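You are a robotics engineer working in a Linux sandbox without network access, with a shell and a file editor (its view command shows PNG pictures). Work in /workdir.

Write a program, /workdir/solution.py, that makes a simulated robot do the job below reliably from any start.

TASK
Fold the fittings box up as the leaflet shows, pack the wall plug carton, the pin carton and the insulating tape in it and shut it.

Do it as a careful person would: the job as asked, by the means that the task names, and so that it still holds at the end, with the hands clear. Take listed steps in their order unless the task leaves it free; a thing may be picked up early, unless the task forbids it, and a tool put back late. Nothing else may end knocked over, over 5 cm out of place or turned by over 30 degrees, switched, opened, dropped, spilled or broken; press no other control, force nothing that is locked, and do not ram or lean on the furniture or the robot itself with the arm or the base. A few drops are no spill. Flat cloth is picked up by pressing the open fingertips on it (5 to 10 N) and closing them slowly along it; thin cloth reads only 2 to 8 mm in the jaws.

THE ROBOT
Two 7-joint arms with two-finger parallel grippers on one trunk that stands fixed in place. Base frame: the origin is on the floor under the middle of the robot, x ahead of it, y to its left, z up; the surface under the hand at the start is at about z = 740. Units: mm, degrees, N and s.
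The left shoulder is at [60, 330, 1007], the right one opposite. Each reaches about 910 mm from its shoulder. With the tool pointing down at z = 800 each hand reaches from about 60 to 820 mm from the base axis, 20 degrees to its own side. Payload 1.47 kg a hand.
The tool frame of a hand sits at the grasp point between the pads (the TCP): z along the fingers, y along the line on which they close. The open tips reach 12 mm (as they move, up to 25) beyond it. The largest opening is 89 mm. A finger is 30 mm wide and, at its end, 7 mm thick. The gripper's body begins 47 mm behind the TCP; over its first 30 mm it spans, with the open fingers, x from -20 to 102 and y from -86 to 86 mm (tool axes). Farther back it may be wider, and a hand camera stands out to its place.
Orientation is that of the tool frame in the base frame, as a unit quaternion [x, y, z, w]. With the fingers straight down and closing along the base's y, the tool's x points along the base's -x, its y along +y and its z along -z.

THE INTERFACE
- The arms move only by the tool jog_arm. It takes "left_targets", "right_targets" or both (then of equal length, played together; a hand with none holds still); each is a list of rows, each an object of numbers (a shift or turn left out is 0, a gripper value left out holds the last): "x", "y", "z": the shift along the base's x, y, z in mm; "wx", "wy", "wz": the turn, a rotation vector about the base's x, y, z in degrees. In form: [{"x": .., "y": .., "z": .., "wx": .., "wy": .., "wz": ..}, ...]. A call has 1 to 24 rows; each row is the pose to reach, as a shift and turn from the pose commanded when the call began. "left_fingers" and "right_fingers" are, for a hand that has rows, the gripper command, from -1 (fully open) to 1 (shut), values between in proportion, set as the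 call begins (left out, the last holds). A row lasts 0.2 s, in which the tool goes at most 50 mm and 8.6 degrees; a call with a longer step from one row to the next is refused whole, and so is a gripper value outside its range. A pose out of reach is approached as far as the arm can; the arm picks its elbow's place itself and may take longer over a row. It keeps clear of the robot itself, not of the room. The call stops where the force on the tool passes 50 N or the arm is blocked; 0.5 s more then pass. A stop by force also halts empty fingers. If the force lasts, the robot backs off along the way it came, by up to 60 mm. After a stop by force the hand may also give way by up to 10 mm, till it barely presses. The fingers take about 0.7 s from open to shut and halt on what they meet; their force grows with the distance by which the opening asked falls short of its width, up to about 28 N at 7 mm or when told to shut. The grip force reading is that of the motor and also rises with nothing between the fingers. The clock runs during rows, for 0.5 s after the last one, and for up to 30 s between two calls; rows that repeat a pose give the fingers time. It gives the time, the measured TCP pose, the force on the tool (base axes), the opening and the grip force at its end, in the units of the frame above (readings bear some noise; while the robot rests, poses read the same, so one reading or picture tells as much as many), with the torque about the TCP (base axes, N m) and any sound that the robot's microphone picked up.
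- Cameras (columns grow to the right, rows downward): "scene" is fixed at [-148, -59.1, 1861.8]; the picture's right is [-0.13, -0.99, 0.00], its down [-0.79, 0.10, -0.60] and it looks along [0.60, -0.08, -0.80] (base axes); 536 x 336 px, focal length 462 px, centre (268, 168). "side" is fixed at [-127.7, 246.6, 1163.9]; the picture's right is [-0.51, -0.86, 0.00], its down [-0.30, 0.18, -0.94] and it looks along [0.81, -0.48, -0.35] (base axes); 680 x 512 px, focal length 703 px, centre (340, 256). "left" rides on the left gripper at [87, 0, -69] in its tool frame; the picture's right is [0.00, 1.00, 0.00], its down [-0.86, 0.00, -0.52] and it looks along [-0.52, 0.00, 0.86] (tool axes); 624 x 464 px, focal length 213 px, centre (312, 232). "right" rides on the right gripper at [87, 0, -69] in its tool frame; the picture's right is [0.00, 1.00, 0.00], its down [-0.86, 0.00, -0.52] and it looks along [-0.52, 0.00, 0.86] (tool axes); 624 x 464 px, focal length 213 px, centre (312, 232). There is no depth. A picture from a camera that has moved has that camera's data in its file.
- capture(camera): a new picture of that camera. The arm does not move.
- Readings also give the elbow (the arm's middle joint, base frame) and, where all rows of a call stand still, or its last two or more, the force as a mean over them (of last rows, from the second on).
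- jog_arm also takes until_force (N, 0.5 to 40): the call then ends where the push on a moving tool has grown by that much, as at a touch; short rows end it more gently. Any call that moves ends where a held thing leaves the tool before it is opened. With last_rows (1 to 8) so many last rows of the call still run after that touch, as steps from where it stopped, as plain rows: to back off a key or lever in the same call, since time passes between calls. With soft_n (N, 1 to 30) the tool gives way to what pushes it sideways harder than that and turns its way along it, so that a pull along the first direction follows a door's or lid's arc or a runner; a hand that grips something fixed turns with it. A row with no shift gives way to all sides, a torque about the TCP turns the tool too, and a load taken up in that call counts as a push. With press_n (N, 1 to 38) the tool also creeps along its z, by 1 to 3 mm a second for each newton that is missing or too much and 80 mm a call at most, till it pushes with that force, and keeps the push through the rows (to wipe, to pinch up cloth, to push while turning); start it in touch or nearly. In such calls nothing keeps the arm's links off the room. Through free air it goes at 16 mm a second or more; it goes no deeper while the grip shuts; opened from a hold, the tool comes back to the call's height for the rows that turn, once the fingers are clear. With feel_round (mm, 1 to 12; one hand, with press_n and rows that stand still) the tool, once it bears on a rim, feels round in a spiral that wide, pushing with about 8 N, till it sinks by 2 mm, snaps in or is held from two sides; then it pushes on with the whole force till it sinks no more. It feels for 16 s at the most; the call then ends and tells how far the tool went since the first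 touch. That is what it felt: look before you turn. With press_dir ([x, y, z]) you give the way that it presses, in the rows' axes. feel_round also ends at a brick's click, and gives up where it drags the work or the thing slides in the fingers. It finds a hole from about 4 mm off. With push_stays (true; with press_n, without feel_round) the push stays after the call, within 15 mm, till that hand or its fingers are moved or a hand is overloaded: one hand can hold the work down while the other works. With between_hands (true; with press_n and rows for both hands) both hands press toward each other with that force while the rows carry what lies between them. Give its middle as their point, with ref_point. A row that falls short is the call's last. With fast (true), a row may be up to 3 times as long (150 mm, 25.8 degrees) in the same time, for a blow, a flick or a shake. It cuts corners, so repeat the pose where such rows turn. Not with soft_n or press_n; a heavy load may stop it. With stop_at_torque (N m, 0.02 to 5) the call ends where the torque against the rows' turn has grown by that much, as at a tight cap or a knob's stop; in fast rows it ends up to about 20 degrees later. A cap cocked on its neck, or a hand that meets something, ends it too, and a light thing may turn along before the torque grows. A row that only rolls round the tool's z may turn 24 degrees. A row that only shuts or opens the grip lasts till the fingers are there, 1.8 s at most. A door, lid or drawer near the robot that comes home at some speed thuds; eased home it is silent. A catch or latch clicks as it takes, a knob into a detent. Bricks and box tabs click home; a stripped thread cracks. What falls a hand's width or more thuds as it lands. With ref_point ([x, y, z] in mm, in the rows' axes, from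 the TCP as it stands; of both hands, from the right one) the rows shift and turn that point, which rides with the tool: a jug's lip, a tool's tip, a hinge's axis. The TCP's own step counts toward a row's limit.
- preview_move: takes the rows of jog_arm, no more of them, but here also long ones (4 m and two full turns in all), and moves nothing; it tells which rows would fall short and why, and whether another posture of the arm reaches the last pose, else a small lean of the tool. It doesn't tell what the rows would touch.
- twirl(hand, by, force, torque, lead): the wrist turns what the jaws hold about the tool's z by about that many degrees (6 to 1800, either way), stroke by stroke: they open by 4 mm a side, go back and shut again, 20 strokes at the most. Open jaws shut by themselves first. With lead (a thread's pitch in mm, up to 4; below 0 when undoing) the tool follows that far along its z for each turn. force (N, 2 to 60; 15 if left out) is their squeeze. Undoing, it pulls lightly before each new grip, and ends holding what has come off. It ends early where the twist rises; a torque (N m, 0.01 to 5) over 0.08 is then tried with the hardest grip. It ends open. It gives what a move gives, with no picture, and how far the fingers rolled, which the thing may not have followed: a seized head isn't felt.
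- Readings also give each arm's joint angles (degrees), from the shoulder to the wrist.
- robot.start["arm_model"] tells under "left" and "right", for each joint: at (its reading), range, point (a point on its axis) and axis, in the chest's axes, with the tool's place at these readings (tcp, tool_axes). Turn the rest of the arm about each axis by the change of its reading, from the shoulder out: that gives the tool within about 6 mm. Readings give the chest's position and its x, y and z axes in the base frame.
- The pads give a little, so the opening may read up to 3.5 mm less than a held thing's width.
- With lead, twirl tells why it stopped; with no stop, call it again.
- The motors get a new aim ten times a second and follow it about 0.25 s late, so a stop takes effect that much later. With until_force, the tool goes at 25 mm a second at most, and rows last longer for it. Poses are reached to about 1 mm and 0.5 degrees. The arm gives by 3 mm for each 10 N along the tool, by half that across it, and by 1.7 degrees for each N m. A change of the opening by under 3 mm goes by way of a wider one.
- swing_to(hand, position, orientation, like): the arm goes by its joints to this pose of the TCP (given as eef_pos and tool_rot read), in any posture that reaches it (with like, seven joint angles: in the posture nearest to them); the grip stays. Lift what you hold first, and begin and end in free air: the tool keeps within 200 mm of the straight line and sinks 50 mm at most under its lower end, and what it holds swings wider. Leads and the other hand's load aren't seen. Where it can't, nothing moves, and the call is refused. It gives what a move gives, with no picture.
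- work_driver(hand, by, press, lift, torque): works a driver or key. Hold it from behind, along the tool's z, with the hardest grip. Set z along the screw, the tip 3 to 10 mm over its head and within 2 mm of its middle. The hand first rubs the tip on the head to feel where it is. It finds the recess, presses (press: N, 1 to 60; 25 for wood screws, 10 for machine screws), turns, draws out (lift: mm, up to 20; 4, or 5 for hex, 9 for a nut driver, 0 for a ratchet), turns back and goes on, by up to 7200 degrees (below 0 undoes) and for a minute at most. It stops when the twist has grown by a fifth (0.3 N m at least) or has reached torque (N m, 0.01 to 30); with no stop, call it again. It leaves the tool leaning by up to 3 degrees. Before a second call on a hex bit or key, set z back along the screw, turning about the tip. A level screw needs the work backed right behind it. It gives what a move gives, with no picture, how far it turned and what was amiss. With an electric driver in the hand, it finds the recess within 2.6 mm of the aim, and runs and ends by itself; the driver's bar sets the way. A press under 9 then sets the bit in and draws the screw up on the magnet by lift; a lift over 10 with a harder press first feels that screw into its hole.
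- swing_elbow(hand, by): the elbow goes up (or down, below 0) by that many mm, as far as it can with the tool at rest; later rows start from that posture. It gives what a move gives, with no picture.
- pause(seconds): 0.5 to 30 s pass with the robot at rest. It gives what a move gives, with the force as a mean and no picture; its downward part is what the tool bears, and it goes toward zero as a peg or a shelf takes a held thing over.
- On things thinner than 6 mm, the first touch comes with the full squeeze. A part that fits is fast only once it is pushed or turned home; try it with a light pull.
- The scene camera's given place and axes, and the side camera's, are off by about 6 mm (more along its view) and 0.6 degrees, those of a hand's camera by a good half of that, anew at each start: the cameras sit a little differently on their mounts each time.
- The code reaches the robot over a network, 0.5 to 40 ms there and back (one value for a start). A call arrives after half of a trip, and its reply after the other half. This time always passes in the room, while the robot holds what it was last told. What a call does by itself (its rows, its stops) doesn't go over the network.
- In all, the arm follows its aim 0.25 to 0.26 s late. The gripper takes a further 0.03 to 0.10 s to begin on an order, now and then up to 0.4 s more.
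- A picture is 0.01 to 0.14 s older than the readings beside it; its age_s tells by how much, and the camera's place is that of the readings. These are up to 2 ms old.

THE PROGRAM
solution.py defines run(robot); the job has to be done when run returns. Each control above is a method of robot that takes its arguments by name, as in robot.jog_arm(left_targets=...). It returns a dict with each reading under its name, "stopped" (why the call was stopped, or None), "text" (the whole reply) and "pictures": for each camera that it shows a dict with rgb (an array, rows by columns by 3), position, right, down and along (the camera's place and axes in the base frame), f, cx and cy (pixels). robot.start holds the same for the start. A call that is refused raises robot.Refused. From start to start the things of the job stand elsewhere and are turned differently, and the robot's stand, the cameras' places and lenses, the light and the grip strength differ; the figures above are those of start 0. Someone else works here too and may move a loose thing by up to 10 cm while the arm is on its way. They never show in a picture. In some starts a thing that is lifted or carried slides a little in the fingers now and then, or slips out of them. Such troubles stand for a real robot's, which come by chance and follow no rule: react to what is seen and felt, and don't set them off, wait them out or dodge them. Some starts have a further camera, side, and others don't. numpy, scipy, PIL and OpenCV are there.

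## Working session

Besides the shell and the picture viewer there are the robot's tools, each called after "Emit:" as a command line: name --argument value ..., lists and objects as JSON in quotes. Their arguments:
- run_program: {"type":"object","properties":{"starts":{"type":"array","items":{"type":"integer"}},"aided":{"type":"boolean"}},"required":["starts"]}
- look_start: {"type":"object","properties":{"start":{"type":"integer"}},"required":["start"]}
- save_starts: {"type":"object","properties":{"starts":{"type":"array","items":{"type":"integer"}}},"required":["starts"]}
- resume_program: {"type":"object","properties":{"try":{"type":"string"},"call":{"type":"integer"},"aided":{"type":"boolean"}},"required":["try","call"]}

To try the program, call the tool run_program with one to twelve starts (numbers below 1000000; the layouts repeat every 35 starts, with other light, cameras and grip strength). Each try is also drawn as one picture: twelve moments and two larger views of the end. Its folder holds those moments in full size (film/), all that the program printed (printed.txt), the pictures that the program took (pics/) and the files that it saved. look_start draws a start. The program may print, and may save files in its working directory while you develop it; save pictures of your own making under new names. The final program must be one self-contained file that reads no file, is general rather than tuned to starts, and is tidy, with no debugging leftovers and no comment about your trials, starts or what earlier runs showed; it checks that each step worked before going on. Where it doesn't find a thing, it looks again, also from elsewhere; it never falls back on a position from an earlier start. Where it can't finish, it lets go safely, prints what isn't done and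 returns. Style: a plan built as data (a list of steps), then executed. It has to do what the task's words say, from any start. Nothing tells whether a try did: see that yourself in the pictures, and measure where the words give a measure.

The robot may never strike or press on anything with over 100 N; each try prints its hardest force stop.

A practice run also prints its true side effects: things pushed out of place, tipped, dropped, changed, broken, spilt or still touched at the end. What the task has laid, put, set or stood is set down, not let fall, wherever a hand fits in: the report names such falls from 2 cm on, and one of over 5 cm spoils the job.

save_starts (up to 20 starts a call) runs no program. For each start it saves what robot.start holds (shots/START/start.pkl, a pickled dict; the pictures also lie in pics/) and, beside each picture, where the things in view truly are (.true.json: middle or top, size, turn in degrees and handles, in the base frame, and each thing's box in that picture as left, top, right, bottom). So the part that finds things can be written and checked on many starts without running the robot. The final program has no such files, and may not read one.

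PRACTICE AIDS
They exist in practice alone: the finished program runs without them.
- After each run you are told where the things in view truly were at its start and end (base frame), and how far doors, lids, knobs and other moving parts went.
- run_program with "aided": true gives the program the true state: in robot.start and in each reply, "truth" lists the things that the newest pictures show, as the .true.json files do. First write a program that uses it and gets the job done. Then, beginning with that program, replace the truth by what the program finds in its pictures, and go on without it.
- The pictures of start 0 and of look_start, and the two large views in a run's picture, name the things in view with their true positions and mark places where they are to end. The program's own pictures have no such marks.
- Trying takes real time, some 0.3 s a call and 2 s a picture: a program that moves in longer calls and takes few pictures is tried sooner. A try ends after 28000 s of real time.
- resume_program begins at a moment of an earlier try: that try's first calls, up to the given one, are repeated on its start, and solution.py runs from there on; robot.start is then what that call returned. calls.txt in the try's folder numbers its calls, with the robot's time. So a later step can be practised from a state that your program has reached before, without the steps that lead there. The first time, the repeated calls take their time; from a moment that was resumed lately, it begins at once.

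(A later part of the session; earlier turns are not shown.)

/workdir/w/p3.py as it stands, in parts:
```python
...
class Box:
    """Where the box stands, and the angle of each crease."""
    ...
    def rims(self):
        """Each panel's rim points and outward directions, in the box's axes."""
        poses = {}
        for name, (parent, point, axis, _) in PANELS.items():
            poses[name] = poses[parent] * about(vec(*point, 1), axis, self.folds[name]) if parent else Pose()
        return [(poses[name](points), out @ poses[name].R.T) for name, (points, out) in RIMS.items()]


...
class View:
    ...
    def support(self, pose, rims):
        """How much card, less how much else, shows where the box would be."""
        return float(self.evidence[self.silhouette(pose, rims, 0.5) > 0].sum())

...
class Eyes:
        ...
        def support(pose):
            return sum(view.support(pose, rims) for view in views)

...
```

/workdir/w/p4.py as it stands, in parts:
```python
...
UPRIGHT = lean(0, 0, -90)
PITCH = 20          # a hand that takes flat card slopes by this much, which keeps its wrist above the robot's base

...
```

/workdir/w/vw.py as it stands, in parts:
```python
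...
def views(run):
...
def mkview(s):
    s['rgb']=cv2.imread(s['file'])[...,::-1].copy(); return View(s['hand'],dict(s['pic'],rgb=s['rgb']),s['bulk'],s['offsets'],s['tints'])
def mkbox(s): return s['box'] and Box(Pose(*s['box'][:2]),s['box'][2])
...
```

Emit:
run_program --starts '[0,5,11]' --aided true

```text
start 0: the program ran to its end; ended at 232 s after 117 calls; force stops 0; side effects: fit box front is still touched; picture: runs/045_start0/film.png
truly, at the start (base frame, mm): fittings box middle [592.0, -220.0, 741.0], turned -60.0 degrees; wall plug carton middle [484.0, 125.0, 749.0], turned -57.0 degrees; fittings box inside top [595.0, -218.0, 742.0], turned -60.0 degrees; pin carton middle [808.0, -272.0, 748.0], turned 60.0 degrees; insulating tape middle [455.0, 21.0, 748.0], turned 78.0 degrees; fittings box front wall middle [528.0, -257.0, 741.0], turned to 0.0 degrees (shut 90.0, open 0.0); fittings box left front ear middle [479.0, -170.0, 741.0], turned to -0.0 degrees (shut 90.0, open 0.0); fittings box right front ear middle [578.0, -342.0, 741.0], turned to -0.0 degrees (shut 90.0, open 0.0); fittings box left outer wall middle [538.0, -127.0, 741.0], turned to -0.0 degrees (shut 90.0, open 0.0); fittings box right outer wall middle [645.0, -313.0, 741.0], turned to -0.0 degrees (shut 90.0, open 0.0); fittings box left wall top middle [524.0, -103.0, 741.0], turned to -0.0 degrees (shut 90.0, open 0.0); fittings box right wall top middle [659.0, -337.0, 741.0], turned to -0.0 degrees (shut 90.0, open 0.0); fittings box left inner wall middle [510.0, -79.0, 741.0], turned to -0.0 degrees (shut 90.0, open 0.0); fittings box back wall middle [656.0, -183.0, 741.0], turned to -0.0 degrees (shut 90.0, open 0.0); fittings box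 right inner wall middle [673.0, -361.0, 741.0], turned to -0.0 degrees (shut 90.0, open 0.0); fittings box left back ear middle [605.0, -98.0, 741.0], turned to 0.0 degrees (shut 90.0, open 0.0)
truly, at the end (base frame, mm): fittings box middle [473.0, -111.0, 741.0], turned -70.0 degrees; wall plug carton middle [512.0, 214.0, 749.0], turned -46.0 degrees; fittings box inside top [476.0, -109.0, 742.0], turned -70.0 degrees; pin carton middle [808.0, -272.0, 748.0], turned 60.0 degrees; insulating tape middle [276.0, -18.0, 748.0], turned 92.0 degrees; fittings box front wall middle [427.0, -127.0, 767.0], turned to 89.2 degrees (shut 90.0, open 0.0); fittings box right front ear middle [461.0, -220.0, 766.0], turned to 0.6 degrees (shut 90.0, open 0.0); fittings box right outer wall middle [509.0, -211.0, 741.0], turned to 0.3 degrees (shut 90.0, open 0.0); fittings box right wall top middle [519.0, -238.0, 741.0], turned to -0.0 degrees (shut 90.0, open 0.0); fittings box left front ear middle [420.0, -48.0, 766.0], turned to 93.4 degrees (shut 90.0, open 0.0); fittings box right inner wall middle [528.0, -264.0, 742.0], turned to -0.0 degrees (shut 90.0, open 0.0); fittings box left inner wall middle [417.0, 43.0, 742.0], turned to 0.0 degrees (shut 90.0, open 0.0); fittings box right back ear middle [574.0, -179.0, 747.0], turned to 0.7 degrees (shut 90.0, open 0.0); fittings box back wall middle [542.0, -85.0, 747.0], turned to 13.4 degrees (shut 90.0, open 0.0); fittings box left wall top middle [426.0, 17.0, 741.0], turned to 0.0 degrees (shut 90.0, open 0.0); fittings box left outer wall middle [436.0, -10.0, 741.0], turned to 0.3 degrees (shut 90.0, open 0.0)
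truly, parts that move: fittings box front wall turns from 90 (shut) to 0 (open) degrees: 0 at the start, 0 to 89.4 on the way, 89.2 at the end; fittings box left front ear turns from 90 (shut) to 0 (open) degrees: -0 at the start, -0 to 163.4 on the way, 93.4 at the end; fittings box right front ear turns from 90 (shut) to 0 (open) degrees: -0 at the start, -0 to 0.6 on the way, 0.6 at the end; fittings box left outer wall turns from 90 (shut) to 0 (open) degrees: -0 at the start, -0 to 0.5 on the way, 0.3 at the end; fittings box right outer wall turns from 90 (shut) to 0 (open) degrees: -0 at the start, -0 to 0.5 on the way, 0.3 at the end; fittings box left wall top turns from 90 (shut) to 0 (open) degrees: -0 at the start, -0 to -0 on the way, 0 at the end; fittings box right wall top turns from 90 (shut) to 0 (open) degrees: -0 at the start, -0 to -0 on the way, -0 at the end; fittings box left inner wall turns from 90 (shut) to 0 (open) degrees: -0 at the start, -0 to -0 on the way, 0 at the end
FAILED 8 fold the left ears in [117]: the left ears do not stay in

start 5: the program ran to its end; ended at 170 s after 111 calls; force stops 0; side effects: none; picture: runs/045_start5/film.png
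truly, at the start (base frame, mm): fittings box middle [584.0, -100.0, 741.0], turned -83.0 degrees; wall plug carton middle [512.0, 147.0, 749.0], turned 21.0 degrees; fittings box inside top [588.0, -99.0, 742.0], turned -83.0 degrees; pin carton middle [801.0, -147.0, 750.0], turned 23.0 degrees; insulating tape middle [440.0, 55.0, 748.0], turned 42.0 degrees; fittings box left inner wall middle [565.0, 62.0, 741.0], turned to -0.0 degrees (shut 90.0, open 0.0); fittings box left front ear middle [500.0, -10.0, 741.0], turned to -0.0 degrees (shut 90.0, open 0.0); fittings box left wall top middle [568.0, 35.0, 741.0], turned to -0.0 degrees (shut 90.0, open 0.0); fittings box left outer wall middle [571.0, 6.0, 741.0], turned to -0.0 degrees (shut 90.0, open 0.0); fittings box right front ear middle [523.0, -207.0, 741.0], turned to 0.0 degrees (shut 90.0, open 0.0); fittings box front wall middle [510.0, -108.0, 741.0], turned to 0.0 degrees (shut 90.0, open 0.0); fittings box left back ear middle [644.0, 7.0, 741.0], turned to 0.0 degrees (shut 90.0, open 0.0); fittings box right outer wall middle [596.0, -206.0, 741.0], turned to 0.0 degrees (shut 90.0, open 0.0); fittings box right wall top middle [599.0, -234.0, 741.0], turned to -0.0 degrees (shut 90.0, open 0.0); fittings box right inner wall middle [602.0, -262.0, 741.0], turned to -0.0 degrees (shut 90.0, open 0.0); fittings box left lid wing middle [721.0, 8.0, 741.0], turned to 0.0 degrees (shut 90.0, open 0.0)
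truly, at the end (base frame, mm): fittings box middle [501.0, -210.0, 741.0], turned -53.0 degrees; wall plug carton middle [512.0, 147.0, 749.0], turned 21.0 degrees; fittings box inside top [504.0, -208.0, 742.0], turned -53.0 degrees; pin carton middle [683.0, -360.0, 748.0], turned 37.0 degrees; insulating tape middle [422.0, 99.0, 748.0], turned 47.0 degrees; fittings box back wall middle [561.0, -165.0, 741.0], turned to 0.0 degrees (shut 90.0, open 0.0); fittings box left back ear middle [500.0, -87.0, 741.0], turned to 0.6 degrees (shut 90.0, open 0.0); fittings box front wall middle [442.0, -255.0, 741.0], turned to 0.3 degrees (shut 90.0, open 0.0); fittings box right back ear middle [619.0, -246.0, 741.0], turned to 0.5 degrees (shut 90.0, open 0.0); fittings box left outer wall middle [437.0, -125.0, 741.0], turned to 0.3 degrees (shut 90.0, open 0.0); fittings box right outer wall middle [566.0, -296.0, 741.0], turned to 0.0 degrees (shut 90.0, open 0.0); fittings box lid middle [619.0, -121.0, 741.0], turned to 0.0 degrees (shut 90.0, open 0.0); fittings box left wall top middle [420.0, -102.0, 741.0], turned to 0.0 degrees (shut 90.0, open 0.0); fittings box right wall top middle [583.0, -318.0, 741.0], turned to -0.0 degrees (shut 90.0, open 0.0); fittings box left front ear middle [383.0, -175.0, 741.0], turned to 0.0 degrees (shut 90.0, open 0.0); fittings box left lid wing middle [565.0, -47.0, 741.0], turned to 0.4 degrees (shut 90.0, open 0.0)
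truly, parts that move: fittings box left inner wall turns from 90 (shut) to 0 (open) degrees: -0 at the start, -0 to -0 on the way, -0 at the end; fittings box left front ear turns from 90 (shut) to 0 (open) degrees: -0 at the start, -0 to -0 on the way, 0 at the end; fittings box left wall top turns from 90 (shut) to 0 (open) degrees: -0 at the start, -0 to -0 on the way, 0 at the end; fittings box left outer wall turns from 90 (shut) to 0 (open) degrees: -0 at the start, -0 to 0.3 on the way, 0.3 at the end; fittings box right front ear turns from 90 (shut) to 0 (open) degrees: 0 at the start, 0 to 0 on the way, 0 at the end; fittings box front wall turns from 90 (shut) to 0 (open) degrees: 0 at the start, 0 to 0.3 on the way, 0.3 at the end; fittings box left back ear turns from 90 (shut) to 0 (open) degrees: 0 at the start, 0 to 0.6 on the way, 0.6 at the end; fittings box right outer wall turns from 90 (shut) to 0 (open) degrees: 0 at the start, 0 to 0.2 on the way, 0 at the end
FAILED 3 slide the blank to the edge [111]: the blank does not slide

start 11: the program ran to its end; ended at 207 s after 106 calls; force stops 0; side effects: fit box front is still touched; picture: runs/045_start11/film.png
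truly, at the start (base frame, mm): fittings box middle [517.0, -190.0, 741.0], turned -39.0 degrees; wall plug carton middle [570.0, 87.0, 749.0], turned -69.0 degrees; fittings box inside top [520.0, -187.0, 742.0], turned -39.0 degrees; pin carton middle [873.0, -329.0, 748.0], turned -147.0 degrees; insulating tape middle [477.0, 38.0, 748.0], turned -164.0 degrees; fittings box left lid wing middle [539.0, -16.0, 741.0], turned to 0.0 degrees (shut 90.0, open 0.0); fittings box left back ear middle [485.0, -71.0, 741.0], turned to 0.0 degrees (shut 90.0, open 0.0); fittings box left inner wall middle [390.0, -88.0, 741.0], turned to -0.0 degrees (shut 90.0, open 0.0); fittings box left wall top middle [412.0, -105.0, 741.0], turned to -0.0 degrees (shut 90.0, open 0.0); fittings box front wall middle [471.0, -248.0, 741.0], turned to 0.0 degrees (shut 90.0, open 0.0); fittings box left outer wall middle [434.0, -123.0, 741.0], turned to -0.0 degrees (shut 90.0, open 0.0); fittings box right front ear middle [549.0, -309.0, 741.0], turned to -0.0 degrees (shut 90.0, open 0.0); fittings box lid middle [610.0, -75.0, 741.0], turned to -0.0 degrees (shut 90.0, open 0.0); fittings box tuck flap middle [654.0, -20.0, 741.0], turned to -0.0 degrees (shut 90.0, open 0.0); fittings box back wall middle [564.0, -132.0, 741.0], turned to -0.0 degrees (shut 90.0, open 0.0); fittings box left front ear middle [394.0, -185.0, 741.0], turned to -0.0 degrees (shut 90.0, open 0.0)
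truly, at the end (base frame, mm): fittings box middle [457.0, -109.0, 742.0], turned -70.0 degrees; wall plug carton middle [570.0, 87.0, 749.0], turned -69.0 degrees; fittings box inside top [461.0, -108.0, 743.0], turned -70.0 degrees; pin carton middle [873.0, -329.0, 748.0], turned -147.0 degrees; insulating tape middle [573.0, 193.0, 748.0], turned -83.0 degrees; fittings box right front ear middle [445.0, -219.0, 767.0], turned to 0.5 degrees (shut 90.0, open 0.0); fittings box front wall middle [411.0, -126.0, 768.0], turned to 88.8 degrees (shut 90.0, open 0.0); fittings box right outer wall middle [493.0, -210.0, 742.0], turned to 0.2 degrees (shut 90.0, open 0.0); fittings box right wall top middle [503.0, -237.0, 742.0], turned to -0.1 degrees (shut 90.0, open 0.0); fittings box right inner wall middle [512.0, -263.0, 742.0], turned to -0.0 degrees (shut 90.0, open 0.0); fittings box left inner wall middle [402.0, 44.0, 742.0], turned to -0.0 degrees (shut 90.0, open 0.0); fittings box left front ear middle [405.0, -46.0, 767.0], turned to 93.5 degrees (shut 90.0, open 0.0); fittings box right back ear middle [558.0, -178.0, 746.0], turned to 0.5 degrees (shut 90.0, open 0.0); fittings box back wall middle [526.0, -84.0, 747.0], turned to 13.3 degrees (shut 90.0, open 0.0); fittings box left wall top middle [411.0, 18.0, 742.0], turned to -0.0 degrees (shut 90.0, open 0.0); fittings box left outer wall middle [421.0, -9.0, 742.0], turned to 0.3 degrees (shut 90.0, open 0.0)
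truly, parts that move: fittings box left lid wing turns from 90 (shut) to 0 (open) degrees: 0 at the start, 0 to 0.1 on the way, 0.1 at the end; fittings box left back ear turns from 90 (shut) to 0 (open) degrees: 0 at the start, -0.7 to 1.1 on the way, -0.6 at the end; fittings box left inner wall turns from 90 (shut) to 0 (open) degrees: -0 at the start, -0 to -0 on the way, -0 at the end; fittings box left wall top turns from 90 (shut) to 0 (open) degrees: -0 at the start, -0 to -0 on the way, -0 at the end; fittings box front wall turns from 90 (shut) to 0 (open) degrees: 0 at the start, 0 to 89 on the way, 88.8 at the end; fittings box left outer wall turns from 90 (shut) to 0 (open) degrees: -0 at the start, -0 to 0.7 on the way, 0.3 at the end; fittings box right front ear turns from 90 (shut) to 0 (open) degrees: -0 at the start, -0 to 0.6 on the way, 0.5 at the end; fittings box lid turns from 90 (shut) to 0 (open) degrees: -0 at the start, -0.1 to -0 on the way, -0.1 at the end
FAILED 8 fold the left ears in [106]: the left ears do not stay in
```

```bash
cd /workdir/runs; for s in 0 5 11; do echo "#### $s"; cut -c1-220 045_start$s/log.txt; done
```

```text
#### 0
== 0 find the box and the things [0] t=0 real=0 
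   offsets [-1.24, 1.32, 4.79, -0.48, -0.26, -0.12] [-1.63, -0.02, 4.03, 0.03, -0.11, 0.01] table [213.6 -17.9] -45.26 leaflet [135. 375.] wall [ 0.5 -0.3] -0 z9 t0 pin  [ 1.6 -0.4] 1 z8 t0 insu [0.7 0.4] 0 z8 t0
== 1 choose where to work [15] t=26 real=22  | [ 0 -1  1] 0 tilt 0
   W [ 472.4 -109.4] -70 C [ 457.4 -124.4] -70 edge 400.0
== 2 clear the blank's way [15] t=26 real=47  | [ 0 -1  1] 0 tilt 0
== 3 slide the blank to the edge [15] t=26 real=47  | [ 0 -1  1] 0 tilt 0
   see [19] found 0.89 moved [ 0.4 -0.4] 0.0 fw -0 bw 0 lid -0 :  | [0 0 1] 0 tilt 0
   see [25] found 0.92 moved [ 16.5 -87.8] 7.4 fw -0 bw 0 lid -0 :  | [0 0 1] -0 tilt 0
   see [31] found 0.92 moved [  0.4 -15.3] 3.1 fw -0 bw -0 lid -0 :  | [-1  0  1] -0 tilt 0
== 4 make room for folding [31] t=69 real=81  | [-1  0  1] -0 tilt 0
   carry [44] left tilt 0 0 [ 89. 293.] -> [ 45. 375.] True wall [-0.3  0. ] 0 z9 t0
   carry [58] right tilt 0 30 [142. 200.] -> [45. 45.] True insu [ 1.3 -0.2] 0 z8 t0
== 5 grip the blank [59] t=118 real=129  | [-1  0  1] -0 tilt 0
   see [66] found 0.99 moved [-0.1 -0.4] 0.1 fw 0 bw 0 lid 0 :  | [-1  1  1] -1 tilt 0
== 6 fold the back wall up [69] t=133 real=141 BW=10 FW=5 | [-1 11 19] 0 tilt 15
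   see [82] found 0.52 moved [-2.4  8.1] 0.1 fw 1 bw 65 lid -0 : BW=16 FW=13 | [1 1 7] 0 tilt 7
== 7 fold the front wall up [82] t=153 real=166 BW=16 FW=13 | [1 1 7] 0 tilt 7
== 8 fold the left ears in [86] t=163 real=182 BW=15 FW=89 | [2 0 1] 0 tilt 0
   see [90] found 0.53 moved [1.  0.1] 0.2 fw 88 bw 63 lid -1 : BW=15 FW=89 | [0 0 1] -0 tilt 0
   see [101] found 0.51 moved [-0.4 -0.1] 0.1 fw 86 bw 65 lid -1 : BW=15 FW=89 LFE=93 | [0 0 1] -0 tilt 0
   folded left back ear False -6.4 -3.0 45
   folded left front ear True 9.0 2.6 100
   see [109] found 0.51 moved [ 0.2 -0.1] 0.0 fw 85 bw 64 lid -2 : BW=15 FW=89 LFE=93 | [1 0 1] -0 tilt 0
   folded left back ear False -6.7 -2.9 45
   see [117] found 0.50 moved [ 0.1 -0. ] -0.0 fw 85 bw 65 lid -2 : BW=13 FW=89 LFE=93 | [1 0 1] -0 tilt 0
   folded left back ear False -7.0 -2.4 50
FAILED the left ears do not stay in [-52 -23  72 153 103  55 141] [ 38  10 -20 139  32  37  61] BW=13 FW=89 LFE=93 | [1 0 1] -0 tilt 0
#### 5
== 0 find the box and the things [0] t=0 real=0 
   offsets [1.05, -3.57, -11.74, -0.39, 0.15, 0.37] [-1.15, 3.58, 4.09, -0.07, 0.16, 0.11] table [251.9  15.5] -45.4 leaflet [140. 380.] wall [ 0.8 -1.7] -1 z9 t0 pin  [ 0.9 -1.8] 1 z10 t0 insu [0.6 0.3] 0 z8 t0
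== 1 choose where to work [15] t=27 real=24  | [0 0 1] 0 tilt 0
   W [472.6 -94.1] -74 C [472.6 -79.1] -74 edge 340.0
== 2 clear the blank's way [15] t=27 real=34  | [0 0 1] 0 tilt 0
   carry [27] right tilt 0 30 [104. 162.] -> [ 60. 180.] True insu [0.2 0.2] 0 z8 t0
   carry [40] right tilt 42 0 [503. 276.] -> [570.  45.] True pin  [1.2 1.3] 0 z8 t0
== 3 slide the blank to the edge [41] t=80 real=77  | [0 0 1] 0 tilt 0
   see [45] found 0.93 moved [-0.6 -0.7] -0.0 fw -0 bw 0 lid 0 :  | [1 1 1] 0 tilt 0
   [48] stopped: stopped in row 3 (right hand): the held thing left the tool; the commanded pose is now the 0.0 50.4
   [51] stopped: stopped in row 3 (right hand): the held thing left the tool; the commanded pose is now the 0.0 50.2
   see [55] found 0.89 moved [ 55.8 -56.7] 12.5 fw -0 bw 0 lid 0 :  | [0 1 1] -0 tilt 0
   [59] stopped: stopped in row 3 (right hand): the held thing left the tool; the commanded pose is now the 0.0 50.2
   see [63] found 0.88 moved [ 26.6 -44.2] 14.6 fw 0 bw 0 lid 0 :  | [ 0 -1  1] 0 tilt 0
   [67] stopped: stopped in row 3 (right hand): the held thing left the tool; the commanded pose is now the 0.0 49.9
   see [71] found 0.87 moved [ 4.4 -4.6] 1.6 fw -0 bw 0 lid 0 :  | [1 1 1] -0 tilt 0
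   [75] stopped: stopped in row 3 (right hand): the held thing left the tool; the commanded pose is now the 0.0 50.0
   see [79] found 0.87 moved [ 0.2 -0.2] 0.1 fw 0 bw 0 lid 0 :  | [0 0 1] -0 tilt 0
   [83] stopped: stopped in row 3 (right hand): the held thing left the tool; the commanded pose is now the 0.0 50.2
   see [87] found 0.87 moved [1.7 0.3] 0.8 fw -0 bw 0 lid 0 :  | [0 1 1] -0 tilt 0
   [91] stopped: stopped in row 3 (right hand): the held thing left the tool; the commanded pose is now the 0.0 49.8
   see [95] found 0.87 moved [0.3 0.3] 0.1 fw -0 bw 0 lid 0 :  | [1 0 1] -0 tilt 0
   [99] stopped: stopped in row 3 (right hand): the held thing left the tool; the commanded pose is now the 0.0 50.0
   see [103] found 0.87 moved [ 0.7 -0.4] 0.4 fw -0 bw 0 lid 0 :  | [1 0 1] 0 tilt 0
   [107] stopped: stopped in row 3 (right hand): the held thing left the tool; the commanded pose is now the 0.0 49.9
   see [111] found 0.87 moved [ 0.7 -0.5] 0.2 fw -0 bw 0 lid 0 :  | [0 0 1] 0 tilt 0
FAILED the blank does not slide [ -7 -27  -5 132  -2  75 -11] [  2   3  15 110  -1  68  62]  | [0 0 1] 0 tilt 0
#### 11
== 0 find the box and the things [0] t=0 real=0 
   offsets [-0.88, -0.14, 1.86, -0.0, 0.17, -0.33] [-0.68, -1.43, -2.81, -0.25, 0.08, -0.17] table [253.8 -58.7] -45.22 leaflet [115. 385.] wall [-0.2  1.6] 1 z9 t0 pin  [ 2.4 -0.3] -3 z8 t0 insu [0.6 0.9] 0 z8 t0
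== 1 choose where to work [15] t=27 real=23  | [ 0 -1  1] -0 tilt 0
   W [ 457.3 -109.5] -70 C [ 457.3 -109.5] -70 edge 300.0
== 2 clear the blank's way [15] t=27 real=43  | [ 0 -1  1] -0 tilt 0
== 3 slide the blank to the edge [15] t=27 real=43  | [ 0 -1  1] -0 tilt 0
   see [19] found 0.93 moved [0.7 0.3] 0.0 fw 0 bw 0 lid 0 :  | [-1 -1  1] -0 tilt 0
   [23] stopped: stopped in row 3 (right hand): the held thing left the tool; the commanded pose is now the 0.0 50.5
   see [27] found 0.91 moved [  9.1 -66.9] -4.7 fw 0 bw 0 lid 0 :  | [-1 -1  1] 0 tilt 0
   [31] stopped: stopped in row 3 (right hand): the held thing left the tool; the commanded pose is now the 0.0 50.5
   see [35] found 0.86 moved [ 3.4 -7.5] -0.7 fw -0 bw 0 lid 0 :  | [-1  0  1] -0 tilt 0
== 4 make room for folding [35] t=68 real=74  | [-1  0  1] -0 tilt 0
   carry [48] left tilt 0 30 [ 88. 228.] -> [ 45. 405.] True insu [-0.1  1.6] 0 z8 t0
== 5 grip the blank [49] t=95 real=99  | [-1  0  1] -0 tilt 0
   see [55] found 0.99 moved [-1.2  0.2] -0.0 fw -0 bw 0 lid 0 :  | [0 0 1] -0 tilt 0
== 6 fold the back wall up [58] t=108 real=109 BW=9 FW=4 | [-1 12 20] -0 tilt 15
   see [71] found 0.60 moved [-1.4  9.7] -0.2 fw 2 bw 82 lid -0 : BW=15 FW=14 | [1 0 6] -1 tilt 6
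== 7 fold the front wall up [71] t=129 real=136 BW=15 FW=14 | [1 0 6] -1 tilt 6
== 8 fold the left ears in [75] t=139 real=152 BW=13 FW=89 | [ 0 -1  2] 0 tilt 1
   see [79] found 0.51 moved [-1.6 -0.2] 0.0 fw 88 bw 61 lid -1 : BW=13 FW=89 | [1 0 2] 0 tilt 1
   see [90] found 0.48 moved [0.  0.1] 0.0 fw 84 bw 72 lid -0 : BW=13 FW=89 LFE=94 | [1 0 2] 0 tilt 1
   folded left back ear False -6.2 -2.6 50
   folded left front ear True 8.5 1.0 100
   see [98] found 0.49 moved [ 0.3 -0. ] -0.0 fw 85 bw 72 lid -1 : BW=13 FW=89 LFE=94 | [1 0 2] 0 tilt 1
   folded left back ear False -6.3 -2.2 50
   see [106] found 0.48 moved [ 0.  -0.1] 0.0 fw 85 bw 69 lid -2 : BW=13 FW=89 LFE=94 | [1 0 2] 0 tilt 1
   folded left back ear False -6.1 -2.5 55
FAILED the left ears do not stay in [-50 -30  71 156 105  60 142] [ 27   7  -9 142  29  35  64] BW=13 FW=89 LFE=94 | [1 0 2] 0 tilt 1
```

```bash
cd /workdir/runs; sed -n '/^5[5-9] /p;/^6[0-9] /p;/^7[0-2] /p' 045_start11/full.txt | sed 's/l: .*r: /r: /' | cut -c1-200; echo; sed -n '/^4[5-9] /p;/^5[0-9] /p;/^6[0-9] /p;/^7[0-9] /p' 045_start5/full.txt | sed 's/l: .*r: /r: /' | cut -c1-160; cd ../w; sed -n '/^def edge_ways/,/^def ear_ways/p' p4_043.py; sed -n '/def grip_floor/,/def raise_front/p' p4_043.py
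```

```text
56 jog_arm 105  | [0 0 1] -0 tilt 0 r: [ 410. -382.  750.] F[ 0. -1. -0.] w44.5 [-13  32 -29 148  95  85 -86]
57 jog_arm 107  | [-1  9 18] -0 tilt 5 r: [ 474. -320.  778.] F[ 0.  0. -0.] w44.5 [ -4  24 -21 149 107  75 -78]
58 jog_arm 108 BW=9 FW=4 | [-1 12 20] -0 tilt 15 r: [ 474. -320.  778.] F[-0.  0.  0.] w2.1 [ -4  24 -21 149 107  76 -78]
59 jog_arm 111 BW=20 FW=40 | [  0 -34  18] -2 tilt 20 r: [ 448. -346.  792.] F[ 0. -1.  5.] w5.9 [  8   2 -15 152  77  25 -33]
60 jog_arm 112 BW=20 FW=40 | [  1 -30  17] -1 tilt 20 r: [ 450. -343.  790.] F[-2. -1.  3.] w5.9 [  8   2 -14 152  77  24 -32]
61 jog_arm 113 BW=20 FW=40 | [  0 -27  17] -2 tilt 20 r: [ 453. -341.  791.] F[-1. -2.  4.] w5.9 [  8   2 -14 151  77  24 -32]
62 jog_arm 113 BW=20 FW=40 | [  1 -24  17] -2 tilt 19 r: [ 455. -339.  790.] F[-1. -2.  3.] w5.9 [  9   3 -14 151  78  24 -32]
63 jog_arm 114 BW=19 FW=40 | [  1 -20  17] -2 tilt 19 r: [ 457. -337.  790.] F[-0. -2.  3.] w5.9 [  9   3 -14 151  78  24 -32]
64 jog_arm 115 BW=19 FW=41 | [  1 -17  17] -2 tilt 19 r: [ 460. -335.  790.] F[-1. -1.  4.] w5.9 [  9   4 -14 150  78  24 -32]
65 pause 120 BW=19 FW=41 | [  1 -17  17] -2 tilt 19 r: [ 460. -335.  790.] F[-1. -1.  3.] w5.9 [  9   4 -14 150  78  24 -32]
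66 jog_arm 121 BW=19 FW=40 | [  0 -28  17] -1 tilt 19 r: [ 451. -342.  790.] F[0. 1. 2.] w5.9 [  8   2 -14 152  77  24 -32]
67 jog_arm 125 BW=16 FW=5 | [ 0 11 18] -1 tilt 15 r: [ 471. -321.  778.] F[ 1.  1. -0.] w1.8 [ -6  23 -20 150 108  75 -79]
68 jog_arm 126 BW=16 FW=14 | [-1 12 14] -1 tilt 16 r: [ 470. -322.  778.] F[ 0. -0.  0.] w43.9 [ -6  23 -20 150 108  75 -79]
69 jog_arm 128 BW=15 FW=14 | [-1 10  6] -1 tilt 6 r: [ 447. -363.  750.] F[ 0.  0. -1.] w43.9 [-12  36 -25 136  86  86 -75]
70 pause 129 BW=15 FW=14 | [-1 10  6] -1 tilt 6 r: [ 447. -363.  750.] F[0. 0. 0.] w43.9 [-12  36 -25 136  86  86 -75]
72 jog_arm 130 BW=15 FW=14 | [ 1  0 10] -1 tilt 10 r: [ 453. -354.  759.] F[ 1. -0. -0.] w43.9 [-11  34 -24 137  87  84 -74]

46 jog_arm 88  | [1 1 1] 0 tilt 0 r: [618. -95. 775.] F[ 0. -1. -1.] w49.8 [ 24  40  -1  94   1  47 106]
47 jog_arm 89  | [1 1 1] 0 tilt 0 r: [620. -94. 764.] F[-2. -2. 12.] w51.3 [ 24  41  -1  93   1  46 106]
48 jog_arm 90  | [ 6 -5  1] 1 tilt 0 r: [615. -97. 765.] F[-1. -1.  2.] w50.4 [ 23  40  -1  96   1  44 103]
49 pause 91  | [ 6 -5  1] 1 tilt 0 r: [615. -98. 765.] F[0. 0. 2.] w50.1 [ 23  40  -1  96   1  44 103]
50 jog_arm 94  | [ 56 -56   1] 12 tilt 0 r: [ 533. -188.  764.] F[ 1.  1. 12.] w51.2 [ 11  23   6 124  -3  32  65]
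51 jog_arm 95  | [ 56 -56   1] 12 tilt 0 r: [ 531. -192.  786.] F[ 2. -1.  4.] w50.2 [ 11  20   5 124  -3  35  64]
52 pause 96  | [ 56 -56   1] 12 tilt 0 r: [ 527. -192.  781.] F[-0. -0.  0.] w50.2 [ 11  20   5 125  -3  35  64]
53 jog_arm 98  | [ 56 -56   1] 12 tilt 0 r: [ 528. -190.  990.] F[ 0.  1. -1.] w50.2 [ 11   3   6 110   0  67  62]
54 pause 99  | [ 56 -56   1] 12 tilt 0 r: [ 529. -190.  991.] F[ 0. -0.  0.] w50.2 [ 11   3   6 110   0  67  62]
56 jog_arm 101  | [0 1 1] -0 tilt 0 r: [ 567. -151.  775.] F[-0.  0.  0.] w50.2 [ 16  29   3 112  -3  39  92]
57 jog_arm 103  | [0 1 1] -0 tilt 0 r: [ 569. -149.  764.] F[-4. -2. 14.] w51.3 [ 16  30   3 112  -3  38  92]
58 jog_arm 106  | [ 27 -42   1] 15 tilt 0 r: [ 509. -214.  764.] F[ 4.  2. 10.] w50.9 [  3  19  11 131  -6  29  49]
59 jog_arm 107  | [ 27 -45   1] 15 tilt 0 r: [ 504. -216.  784.] F[ 1. -0.  1.] w50.2 [  3  16  11 132  -5  32  48]
60 pause 108  | [ 27 -45   1] 15 tilt 0 r: [ 503. -217.  782.] F[-0. -0. -0.] w50.2 [  3  16  11 132  -5  32  48]
61 jog_arm 110  | [ 27 -45   1] 15 tilt 0 r: [ 527. -190.  991.] F[ 1. -0. -0.] w50.2 [  5   3  12 110  -1  68  62]
62 pause 111  | [ 27 -45   1] 15 tilt 0 r: [ 528. -190.  991.] F[ 0.  0. -0.] w50.2 [  5   3  12 110  -1  68  62]
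64 jog_arm 113  | [ 0 -1  1] 0 tilt 0 r: [ 529. -181.  776.] F[-0.  1. -0.] w50.2 [  8  22   9 124  -6  35  78]
65 jog_arm 114  | [1 0 1] 0 tilt 0 r: [ 531. -180.  764.] F[-3. -2. 13.] w51.3 [  9  24   9 123  -7  33  79]
66 jog_arm 116  | [ 5 -4  1] 1 tilt 0 r: [ 531. -192.  764.] F[ 1.  2. 11.] w50.8 [  4  23  12 124  -8  32  61]
67 jog_arm 117  | [ 5 -4  1] 1 tilt 0 r: [ 530. -196.  787.] F[2. 0. 4.] w49.9 [  4  20  12 124  -7  35  60]
68 pause 118  | [ 5 -4  1] 1 tilt 0 r: [ 526. -196.  782.] F[0. 0. 0.] w49.9 [  4  20  12 125  -7  35  60]
69 jog_arm 120  | [ 5 -4  1] 1 tilt 0 r: [ 528. -190.  991.] F[ 0.  1. -1.] w49.9 [  4   3  13 110  -1  67  63]
70 pause 121  | [ 5 -4  1] 1 tilt 0 r: [ 529. -189.  991.] F[-0.  0. -0.] w49.9 [  4   3  13 110  -1  67  63]
72 jog_arm 123  | [1 1 1] -0 tilt 0 r: [ 528. -187.  775.] F[ 0. -0.  0.] w49.9 [  7  22  10 124  -7  35  77]
73 jog_arm 124  | [1 1 1] -0 tilt 0 r: [ 529. -186.  764.] F[-4. -1. 15.] w51.5 [  8  24  10 124  -7  33  77]
74 jog_arm 126  | [1 1 1] -0 tilt 0 r: [ 532. -189.  764.] F[-1.  2. 13.] w51.5 [  4  24  12 124  -9  32  63]
75 jog_arm 127  | [0 0 1] -0 tilt 0 r: [ 532. -191.  797.] F[1. 0. 4.] w50.0 [  4  19  13 124  -7  36  62]
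76 pause 128  | [0 0 1] -0 tilt 0 r: [ 529. -192.  792.] F[0. 0. 0.] w50.0 [  4  20  13 124  -7  36  62]
77 jog_arm 129  | [0 0 1] -0 tilt 0 r: [ 528. -189.  991.] F[ 1.  0. -0.] w50.0 [  3   3  14 109  -1  68  63]
78 pause 130  | [0 0 1] -0 tilt 0 r: [ 529. -188.  992.] F[-0. -0. -0.] w50.0 [  3   3  14 109  -1  68  63]
def edge_ways(edge):
    """Folds the back wall against the table's edge (base axes): the way there, the last push, the way back."""
    def held(pitch, d, z):
        return edge * Pose((0, d, z), rot(X, -pitch)) * Pose(-BACK_CREASE) * FLOOR_GRIP

    def sunk(pitch, angle, off=0):
        c, s = cos_sin(angle)
        return held(pitch, -43 * c - s - off, c - 43 * s)

    there = [held(5, 55, 2), held(20, 30, 1), held(45, -10, 1), held(60, -40, 1)] + [sunk(60, a) for a in (20, 40, 60, 76)]
    back = [sunk(pitch, 82, 4 + (60 - pitch) / 5) for pitch in (45, 30, 15, 0)] + [held(0, -25, 13), held(0, 68, 13), held(0, 68, 1)]
    return there, [sunk(60, a) for a in (82, 86, 90, 94, 98)], back


def ear_ways(back):
    def grip_floor(self):
        """The right hand pinches the floor and the front wall together, while the left one watches."""
        rig = self.rig
        for _ in range(3):
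            self.rest('right')
            rig.enter('left', [self.lookout('left', self.box.pose(-20, 40, 0), distance=350, tilt=35)])
            rig.grip('left', 0)
            way = self.floor_way(self.box.pose, self.edge)
            rig.enter('right', way)
            rig.grip('right', 26)
            self.see(['left'], others=0.5)
            off = self.edge.inv() * self.box.pose
            if abs(off.p[0]) < 35 and abs(off.p[1] - 18) < 8 and abs(off.yaw) < 8:
                way = self.floor_way(self.box.pose, self.edge)
                rig.go('right', way[1])
                rig.go('right', way[2], step=15)
                self.pinch('right')
                return
            self.slide_to_edge()
        raise Failed('the blank does not stay at the edge')

    def fold_back_wall(self):
        """Bends the back wall far past upright against the table's edge, so that it stays up."""
        rig = self.rig
        there, push, back = edge_ways(self.edge)
        for _ in range(2):
            try:
                rig.go('right', there, step=25)
                for pose in push:
                    rig.go('right', pose, step=8)
                    if np.linalg.norm(rig.force('right')) > 10:
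                        break
                rig.wait(5)
            finally:
                rig.move({'right': push[0]}, step=10)
                rig.go('right', back, step=15)
            self.box = Box(self.edge * flat(0, 20, 0), {'back': 76})
            if self.see(['left'], back=15)['back'] > 64:
                return
        raise Failed('the back wall does not stay up')

    def raise_front_wall(self):
```

View /workdir/runs/045_start11/film.png

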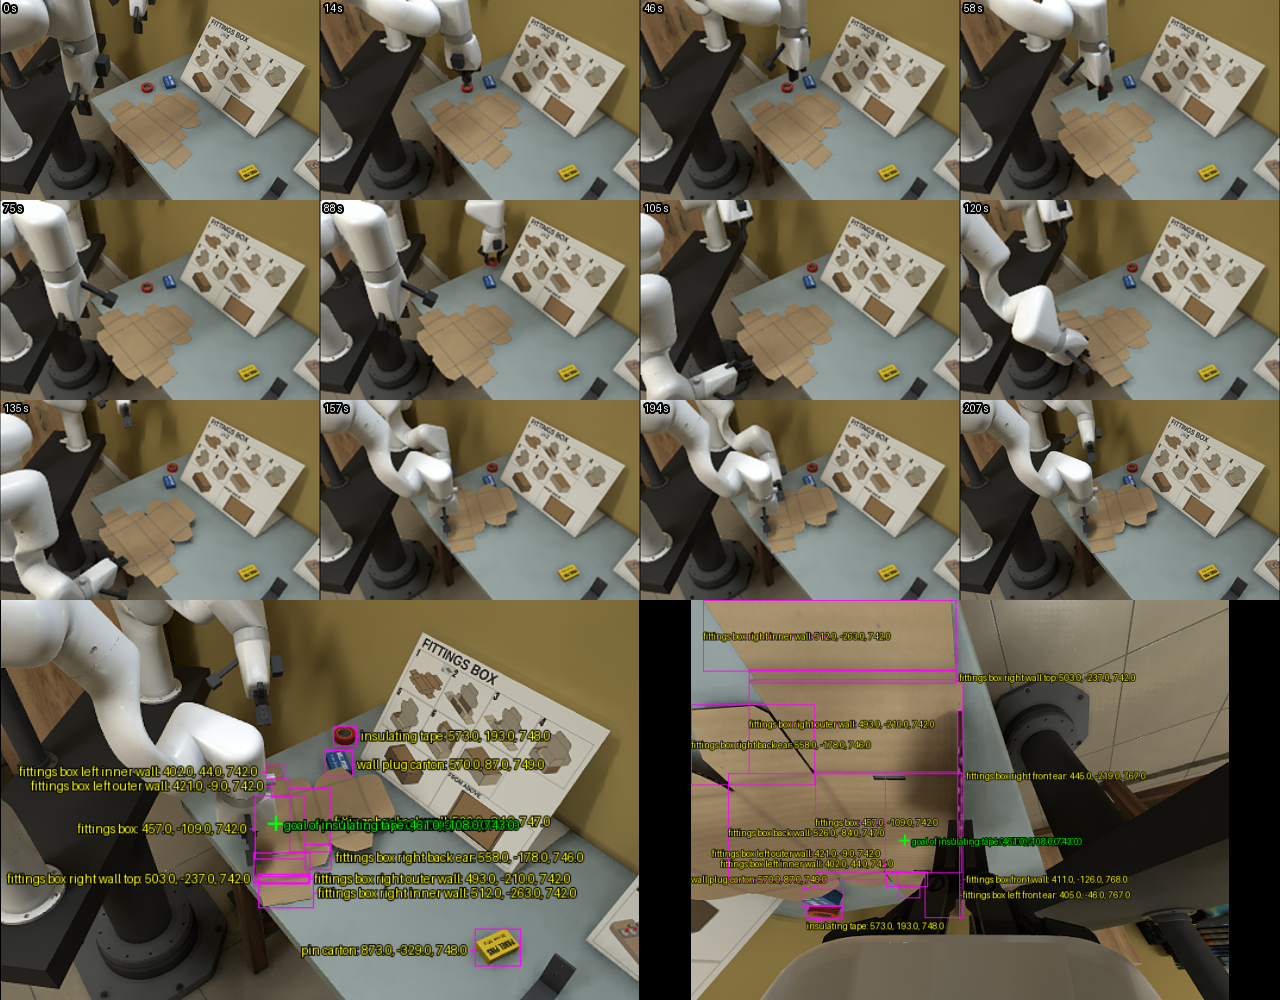

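```bash
cd /workdir/w; cat vw.py | head -30; cat t3.py | head -30; ls ../runs/042_start27/view* ../runs/045_start11/view* | xargs -n1 basename | tr '\n' ' '; grep -n "see\|==" ../runs/042_start27/log.txt | cut -c1-150 | head -30
```

```text
# offline access to the views of a dev run
import sys,glob,pickle,os
exec(open('/workdir/w/t1.py').read().split("if __name__")[0])
def views(run):
    d=glob.glob(f'/workdir/runs/{run}_*')[0]; fs=sorted(glob.glob(d+'/view_*.pkl')); out=[]
    import json
    pics=[(f,json.load(open(f))) for f in sorted(glob.glob(d+'/pics/*t.json'))]
    for f in fs:
        s=pickle.load(open(f,'rb')); s['n']=int(f.split('view_')[1][:3])
        m=[p for p,j in pics if p.endswith(s['hand']+'.json') and np.linalg.norm(np.array(j['position'])-s['pic']['position'])<.3]
        k=sum(1 for o in out if o['hand']==s['hand'] and np.linalg.norm(o['pic']['position']-s['pic']['position'])<.3)
        if m: s['file']=m[min(k,len(m)-1)][:-4]+'png'; out.append(s)
    return out
def mkview(s):
    s['rgb']=cv2.imread(s['file'])[...,::-1].copy(); return View(s['hand'],dict(s['pic'],rgb=s['rgb']),s['bulk'],s['offsets'],s['tints'])
def mkbox(s): return s['box'] and Box(Pose(*s['box'][:2]),s['box'][2])
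def sheet(ims,w=520):
    ims=[cv2.resize(i,(w,w*464//624),interpolation=cv2.INTER_AREA) for i in ims]; n=2 if len(ims) in(2,4) else min(3,len(ims))
    while len(ims)%n: ims.append(ims[0]*0)
    cv2.imwrite('/workdir/w/a.png',np.vstack([np.hstack(ims[i:i+n]) for i in range(0,len(ims),n)])[...,::-1])
if __name__=='__main__':
    V=views(sys.argv[1])
    if len(sys.argv)<3: print(*[f"{s['n']}{s['hand'][0]}" for s in V]); sys.exit()
    ims=[]
    for s in V:
        if str(s['n']) in sys.argv[2].split(','):
            v=mkview(s); th=[(t,v.thing(t,TOP,lambda p:True)[1]) for t in THINGS.values()]
            im=draw(v,s['rgb'],mkbox(s),th); cv2.putText(im,f"{s['n']}{s['hand'][0]}",(5,20),0,.7,(255,255,0),2); ims.append(im)
    sheet(ims)
# regression of View.thing over saved views: t3.py RUN..
exec(open('/workdir/w/vw.py').read().split("if __name__=='__main__':\n    V=views")[0])
for run in sys.argv[1:]:
  d=glob.glob(f'/workdir/runs/{run}_*')[0]; st=pickle.load(open(d+'/state_1.pkl','rb')) if os.path.exists(d+'/state_1.pkl') else pickle.load(open(sorted(glob.glob(d+'/state_*.pkl'))[0],'rb'))
  Tb=Pose(*st['job']['table'][1:]); where=lambda p:box_distance(Tb.inv()(p)[:2],vec(0,0),vec(1000,570))==0
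  out=[]; n=0; E=[]
  for s in views(run):
    v=mkview(s)
    for k,th in THINGS.items():
        t=s['T'].get(k)
        if not t: continue
        z=t['centre'][2]-th.size[2]/2; z=TOP if z<TOP+1 else z
        if z>TOP+25: continue
        P=flat(*t['centre'][:2],t['yaw'],z); px,dep=v.project(P(th.corners)); vis=np.isfinite(sample(v.light,px[None])).all() and dep.mean()<520
        e,p=v.thing(th,z,where)
        if p is None:
            if vis and t['t']==s['now']: out.append(f"{s['n']}{s['hand'][0]}:{k[:3]}:miss@{dep.mean():.0f}")
        else:
            n+=1; f=np.linalg.norm((p.p-P.p)[:2]); a=0 if th.round else abs(wrapped(2*(p.yaw-P.yaw))/2); E.append((f,a))
            if f>3+dep.mean()/100 or a>6: out.append(f"{s['n']}{s['hand'][0]}:{k[:3]}:{f:.0f}/{a:.0f}(e{e:.0f})")
  print(run,n,np.median(E,0),*out)
view_000_left.pkl view_000_right.pkl view_004_right.pkl view_007_right.pkl view_011_left.pkl view_014_left.pkl view_019_left.pkl view_032_left.pkl view_046_right.pkl view_054_right.pkl view_062_right.pkl view_070_right.pkl view_077_left.pkl view_088_left.pkl view_096_left.pkl view_097_right.pkl view_107_left.pkl view_108_right.pkl view_121_left.pkl view_122_right.pkl view_131_left.pkl view_132_right.pkl view_136_left.pkl view_137_right.pkl view_163_left.pkl view_164_right.pkl view_187_left.pkl view_188_right.pkl view_193_left.pkl view_205_left.pkl view_211_right.pkl view_224_right.pkl view_228_right.pkl view_231_right.pkl view_235_left.pkl view_239_right.pkl view_242_right.pkl view_245_right.pkl view_248_right.pkl view_000_left.pkl view_000_right.pkl view_004_right.pkl view_007_right.pkl view_011_left.pkl view_014_left.pkl view_019_right.pkl view_027_right.pkl view_035_right.pkl view_040_left.pkl view_055_left.pkl view_071_left.pkl view_078_left.pkl view_079_right.pkl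 view_089_left.pkl view_090_right.pkl view_097_left.pkl view_098_right.pkl view_105_left.pkl view_106_right.pkl 1:== 0 find the box and the things [0] t=0 real=0 
3:== 1 choose where to work [15] t=28 real=26  | [0 1 1] 0 tilt 0
5:== 2 make room [15] t=28 real=64  | [0 1 1] 0 tilt 0
8:== 3 slide the blank to the edge [41] t=98 real=116  | [0 1 1] 0 tilt 0
9:   see [46] found 0.90 moved [ 0.3 -0.8] 0.0 fw -0 bw -0 lid -0 :  | [-1  2  1] 0 tilt 0
11:   see [54] found 0.88 moved [ 26.4 -61.7] 4.9 fw -0 bw -0 lid -0 :  | [-1  1  1] 0 tilt 0
13:   see [62] found 0.85 moved [ 6.4 -7.1] 0.9 fw -0 bw -0 lid -0 :  | [0 2 1] -1 tilt 0
15:   see [70] found 0.88 moved [ 3.  -2.5] 0.3 fw -0 bw -0 lid -0 :  | [0 1 1] 0 tilt 0
16:== 4 grip the blank [70] t=136 real=150  | [0 1 1] 0 tilt 0
17:   see [77] found 0.97 moved [0.3 1.4] 0.1 fw 0 bw 0 lid 0 :  | [0 0 1] 0 tilt 0
18:== 5 fold the back wall up [80] t=150 real=161  | [0 0 2] 0 tilt 0
19:   see [88] found 0.97 moved [-1.4 -0.1] 0.2 fw -0 bw 78 lid 1 : BW=78 | [0 0 1] -0 tilt 0
20:== 6 fold the front wall up [88] t=166 real=184 BW=78 | [0 0 1] -0 tilt 0
21:== 7 fold the left ears in [93] t=178 real=204 BW=75 FW=89 | [1 0 1] 0 tilt 0
22:   see [97] found 0.83 moved [-2.6 -1.1] -0.1 fw 88 bw 75 lid -0 : BW=75 FW=90 | [3 1 1] 0 tilt 0
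23:   see [108] found 0.82 moved [-0.3 -0.4] 0.0 fw 86 bw 79 lid -1 : BW=78 FW=90 LBE=94? LFE=94 | [3 1 1] 0 tilt 0
26:== 8 hold the walls by the left ears [108] t=210 real=263 BW=78 FW=90 LBE=94? LFE=94 | [3 1 1] 0 tilt 0
27:== 9 fold the right ears in [117] t=227 real=297 BW=90 FW=90 LBE=90 LFE=90 L=-10 | [ 1 -6  2] 0 tilt 1
28:   see [122] found 0.83 moved [ 0.4 -7. ] 0.0 fw 87 bw 87 lid -6 : BW=90 FW=90 LBE=90 LFE=90 L=-10 | [0 1 2] 0 tilt 1
29:   see [132] found 0.88 moved [-0.9 -0.3] -0.1 fw 84 bw 87 lid -6 : BW=89 FW=89 LBE=90 LFE=90 L=-11 RBE=100? RFE=93? | [1 1 1] 0 tilt 0
32:== 10 roll the right wall [132] t=256 real=344 BW=89 FW=89 LBE=90 LFE=90 L=-11 RBE=100? RFE=93? | [1 1 1] 0 tilt 0
33:   see [137] found 0.77 moved [-0.4  0.4] 0.3 fw 85 bw 86 lid -5 : BW=89 FW=89 LBE=90 LFE=90 L=-11 RBE=100 RFE=93? | [1 1 1] -0 tilt 0
35:== 11 hold the right wall [154] t=280 real=388 BW=89? FW=89? LBE=90 LFE=90 L=-11? RBE=89 RFE=89 RIW=83 ROW=90 RWT=97 | [2 0 1] -0 tilt 0
36:== 12 roll the left wall [159] t=287 real=401 BW=87 FW=88 LBE=90? LFE=90? RBE=89 RFE=89 RIW=85 ROW=90 RWT=96 | [-1 -1  1] -0 tilt 0
37:   see [164] found 0.74 moved [-2.7 -1.8] -0.1 fw 86 bw 85 lid 1 : BW=87 FW=88 LBE=90? LFE=90? RBE=89 RFE=89 RIW=85 ROW=90 RWT=96 | [2 1 1] -0 tilt
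39:== 13 set the tray down [181] t=310 real=440 BW=87? FW=88? | [3 2 1] -0 tilt 0
40:   see [188] found 0.74 moved [3.  0.9] 0.3 fw 88 bw 85 lid 1 : BW=87? FW=88? | [0 1 1] -0 tilt 0
41:== 14 pack the wall plug carton [188] t=316 real=449 BW=87? FW=88? | [0 1 1] -0 tilt 0
44:   see [205] found 0.96 moved [-1.9  0.7] -0.2 fw 87 bw 87 lid -1 : BW=86 FW=88 | [2 0 1] -0 tilt 0
45:== 15 pack the pin carton [206] t=345 real=477 BW=86 FW=88 | [2 0 1] -0 tilt 0
```

```bash
cd /workdir/w; export OMP_NUM_THREADS=1; cat > t4.py <<'E'
exec(open('/workdir/w/vw.py').read().split("if __name__=='__main__':\n    V=views")[0])
def views2(d):
    g=glob.glob
    glob.glob=lambda p:[f'/workdir/runs/{d}'] if p.endswith('_*') else g(p)
    try: return views('x')
    finally: glob.glob=g
if __name__=='__main__':
  for d,n in (('042_start27',88),('045_start11',71),('045_start0',82)):
    s=[s for s in views2(d) if s['n']==n][0]; v=mkview(s); b=mkbox(s)
    print(d,[round(v.support(b.pose,Box(b.pose,b.folds|{'back':a}).rims())) for a in range(0,101,10)])
E
python3 t4.py
sed -i 's/^PITCH = 20 /PITCH = 10 /' p4.py; for p in 10 13; do sed -i "s/^PITCH = [0-9]* /PITCH = $p /" p4.py; echo P $p; LIM=30 python3 m6.py 3 535,25,-91 535,25,-91 330 | grep -B1 -A3 "<5>" | cut -c1-200;  LIM=30 python3 m6.py 27 472,-95,-74 472,-95,-74 340 | grep -B2 -A3 "<[567]>" | cut -c1-200; done
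```

```text
042_start27 [1849, 1600, 1400, 1301, 1319, 1581, 2150, 3103, 3962, 2901, 2711]
045_start11 [5515, 5738, 5513, 5132, 4684, 4187, 3852, 3477, 3249, 2964, 2930]
045_start0 [5783, 6002, 5702, 5309, 4874, 4463, 4101, 3686, 3467, 3173, 3186]
P 10
     r 177 {'miss': 0, 'lim': 23, 'spd': 2, 'crowd': 148, 'askew': 0, 'sw+partner': 4} [  76   25    5  133  -96   79 -112]
<5> lbase=-43 rbase=-11 [ 20 -56  -2 158  -3  48   2] [  70   43   -2  122 -107   74 -104]
<6> rbase=-12 [ 20 -56  -2 158  -3  48   2] [  77   41   -7  134 -122   74  -89]
     l 65 {'miss': 0, 'lim': 0, 'spd': 7, 'crowd': 53, 'askew': 0, 'sw+partner': 5} [-21  14   4 105  46  84 148]
<7> rbase=-9 lbase=-43 [-21  14   4 105  46  84 148] [  54   51  -43   88 -123  -58  -99]
P 13
     r 125 {'miss': 0, 'lim': 24, 'spd': 1, 'crowd': 96, 'askew': 0, 'sw+partner': 4} [  76   23    3  134  -95   75 -114]
<5> lbase=-43 rbase=1 [ 20 -56  -2 158  -3  48   2] [  70   40   -3  123 -107   69 -106]
<6> rbase=1 [ 20 -56  -2 158  -3  48   2] [  77   38   -8  135 -123   69  -90]
     l 65 {'miss': 0, 'lim': 0, 'spd': 7, 'crowd': 53, 'askew': 0, 'sw+partner': 5} [-21  14   4 105  46  84 148]
<7> rbase=6 lbase=-43 [-21  14   4 105  46  84 148] [  53   51  -42   87 -124  -58  -99]
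```

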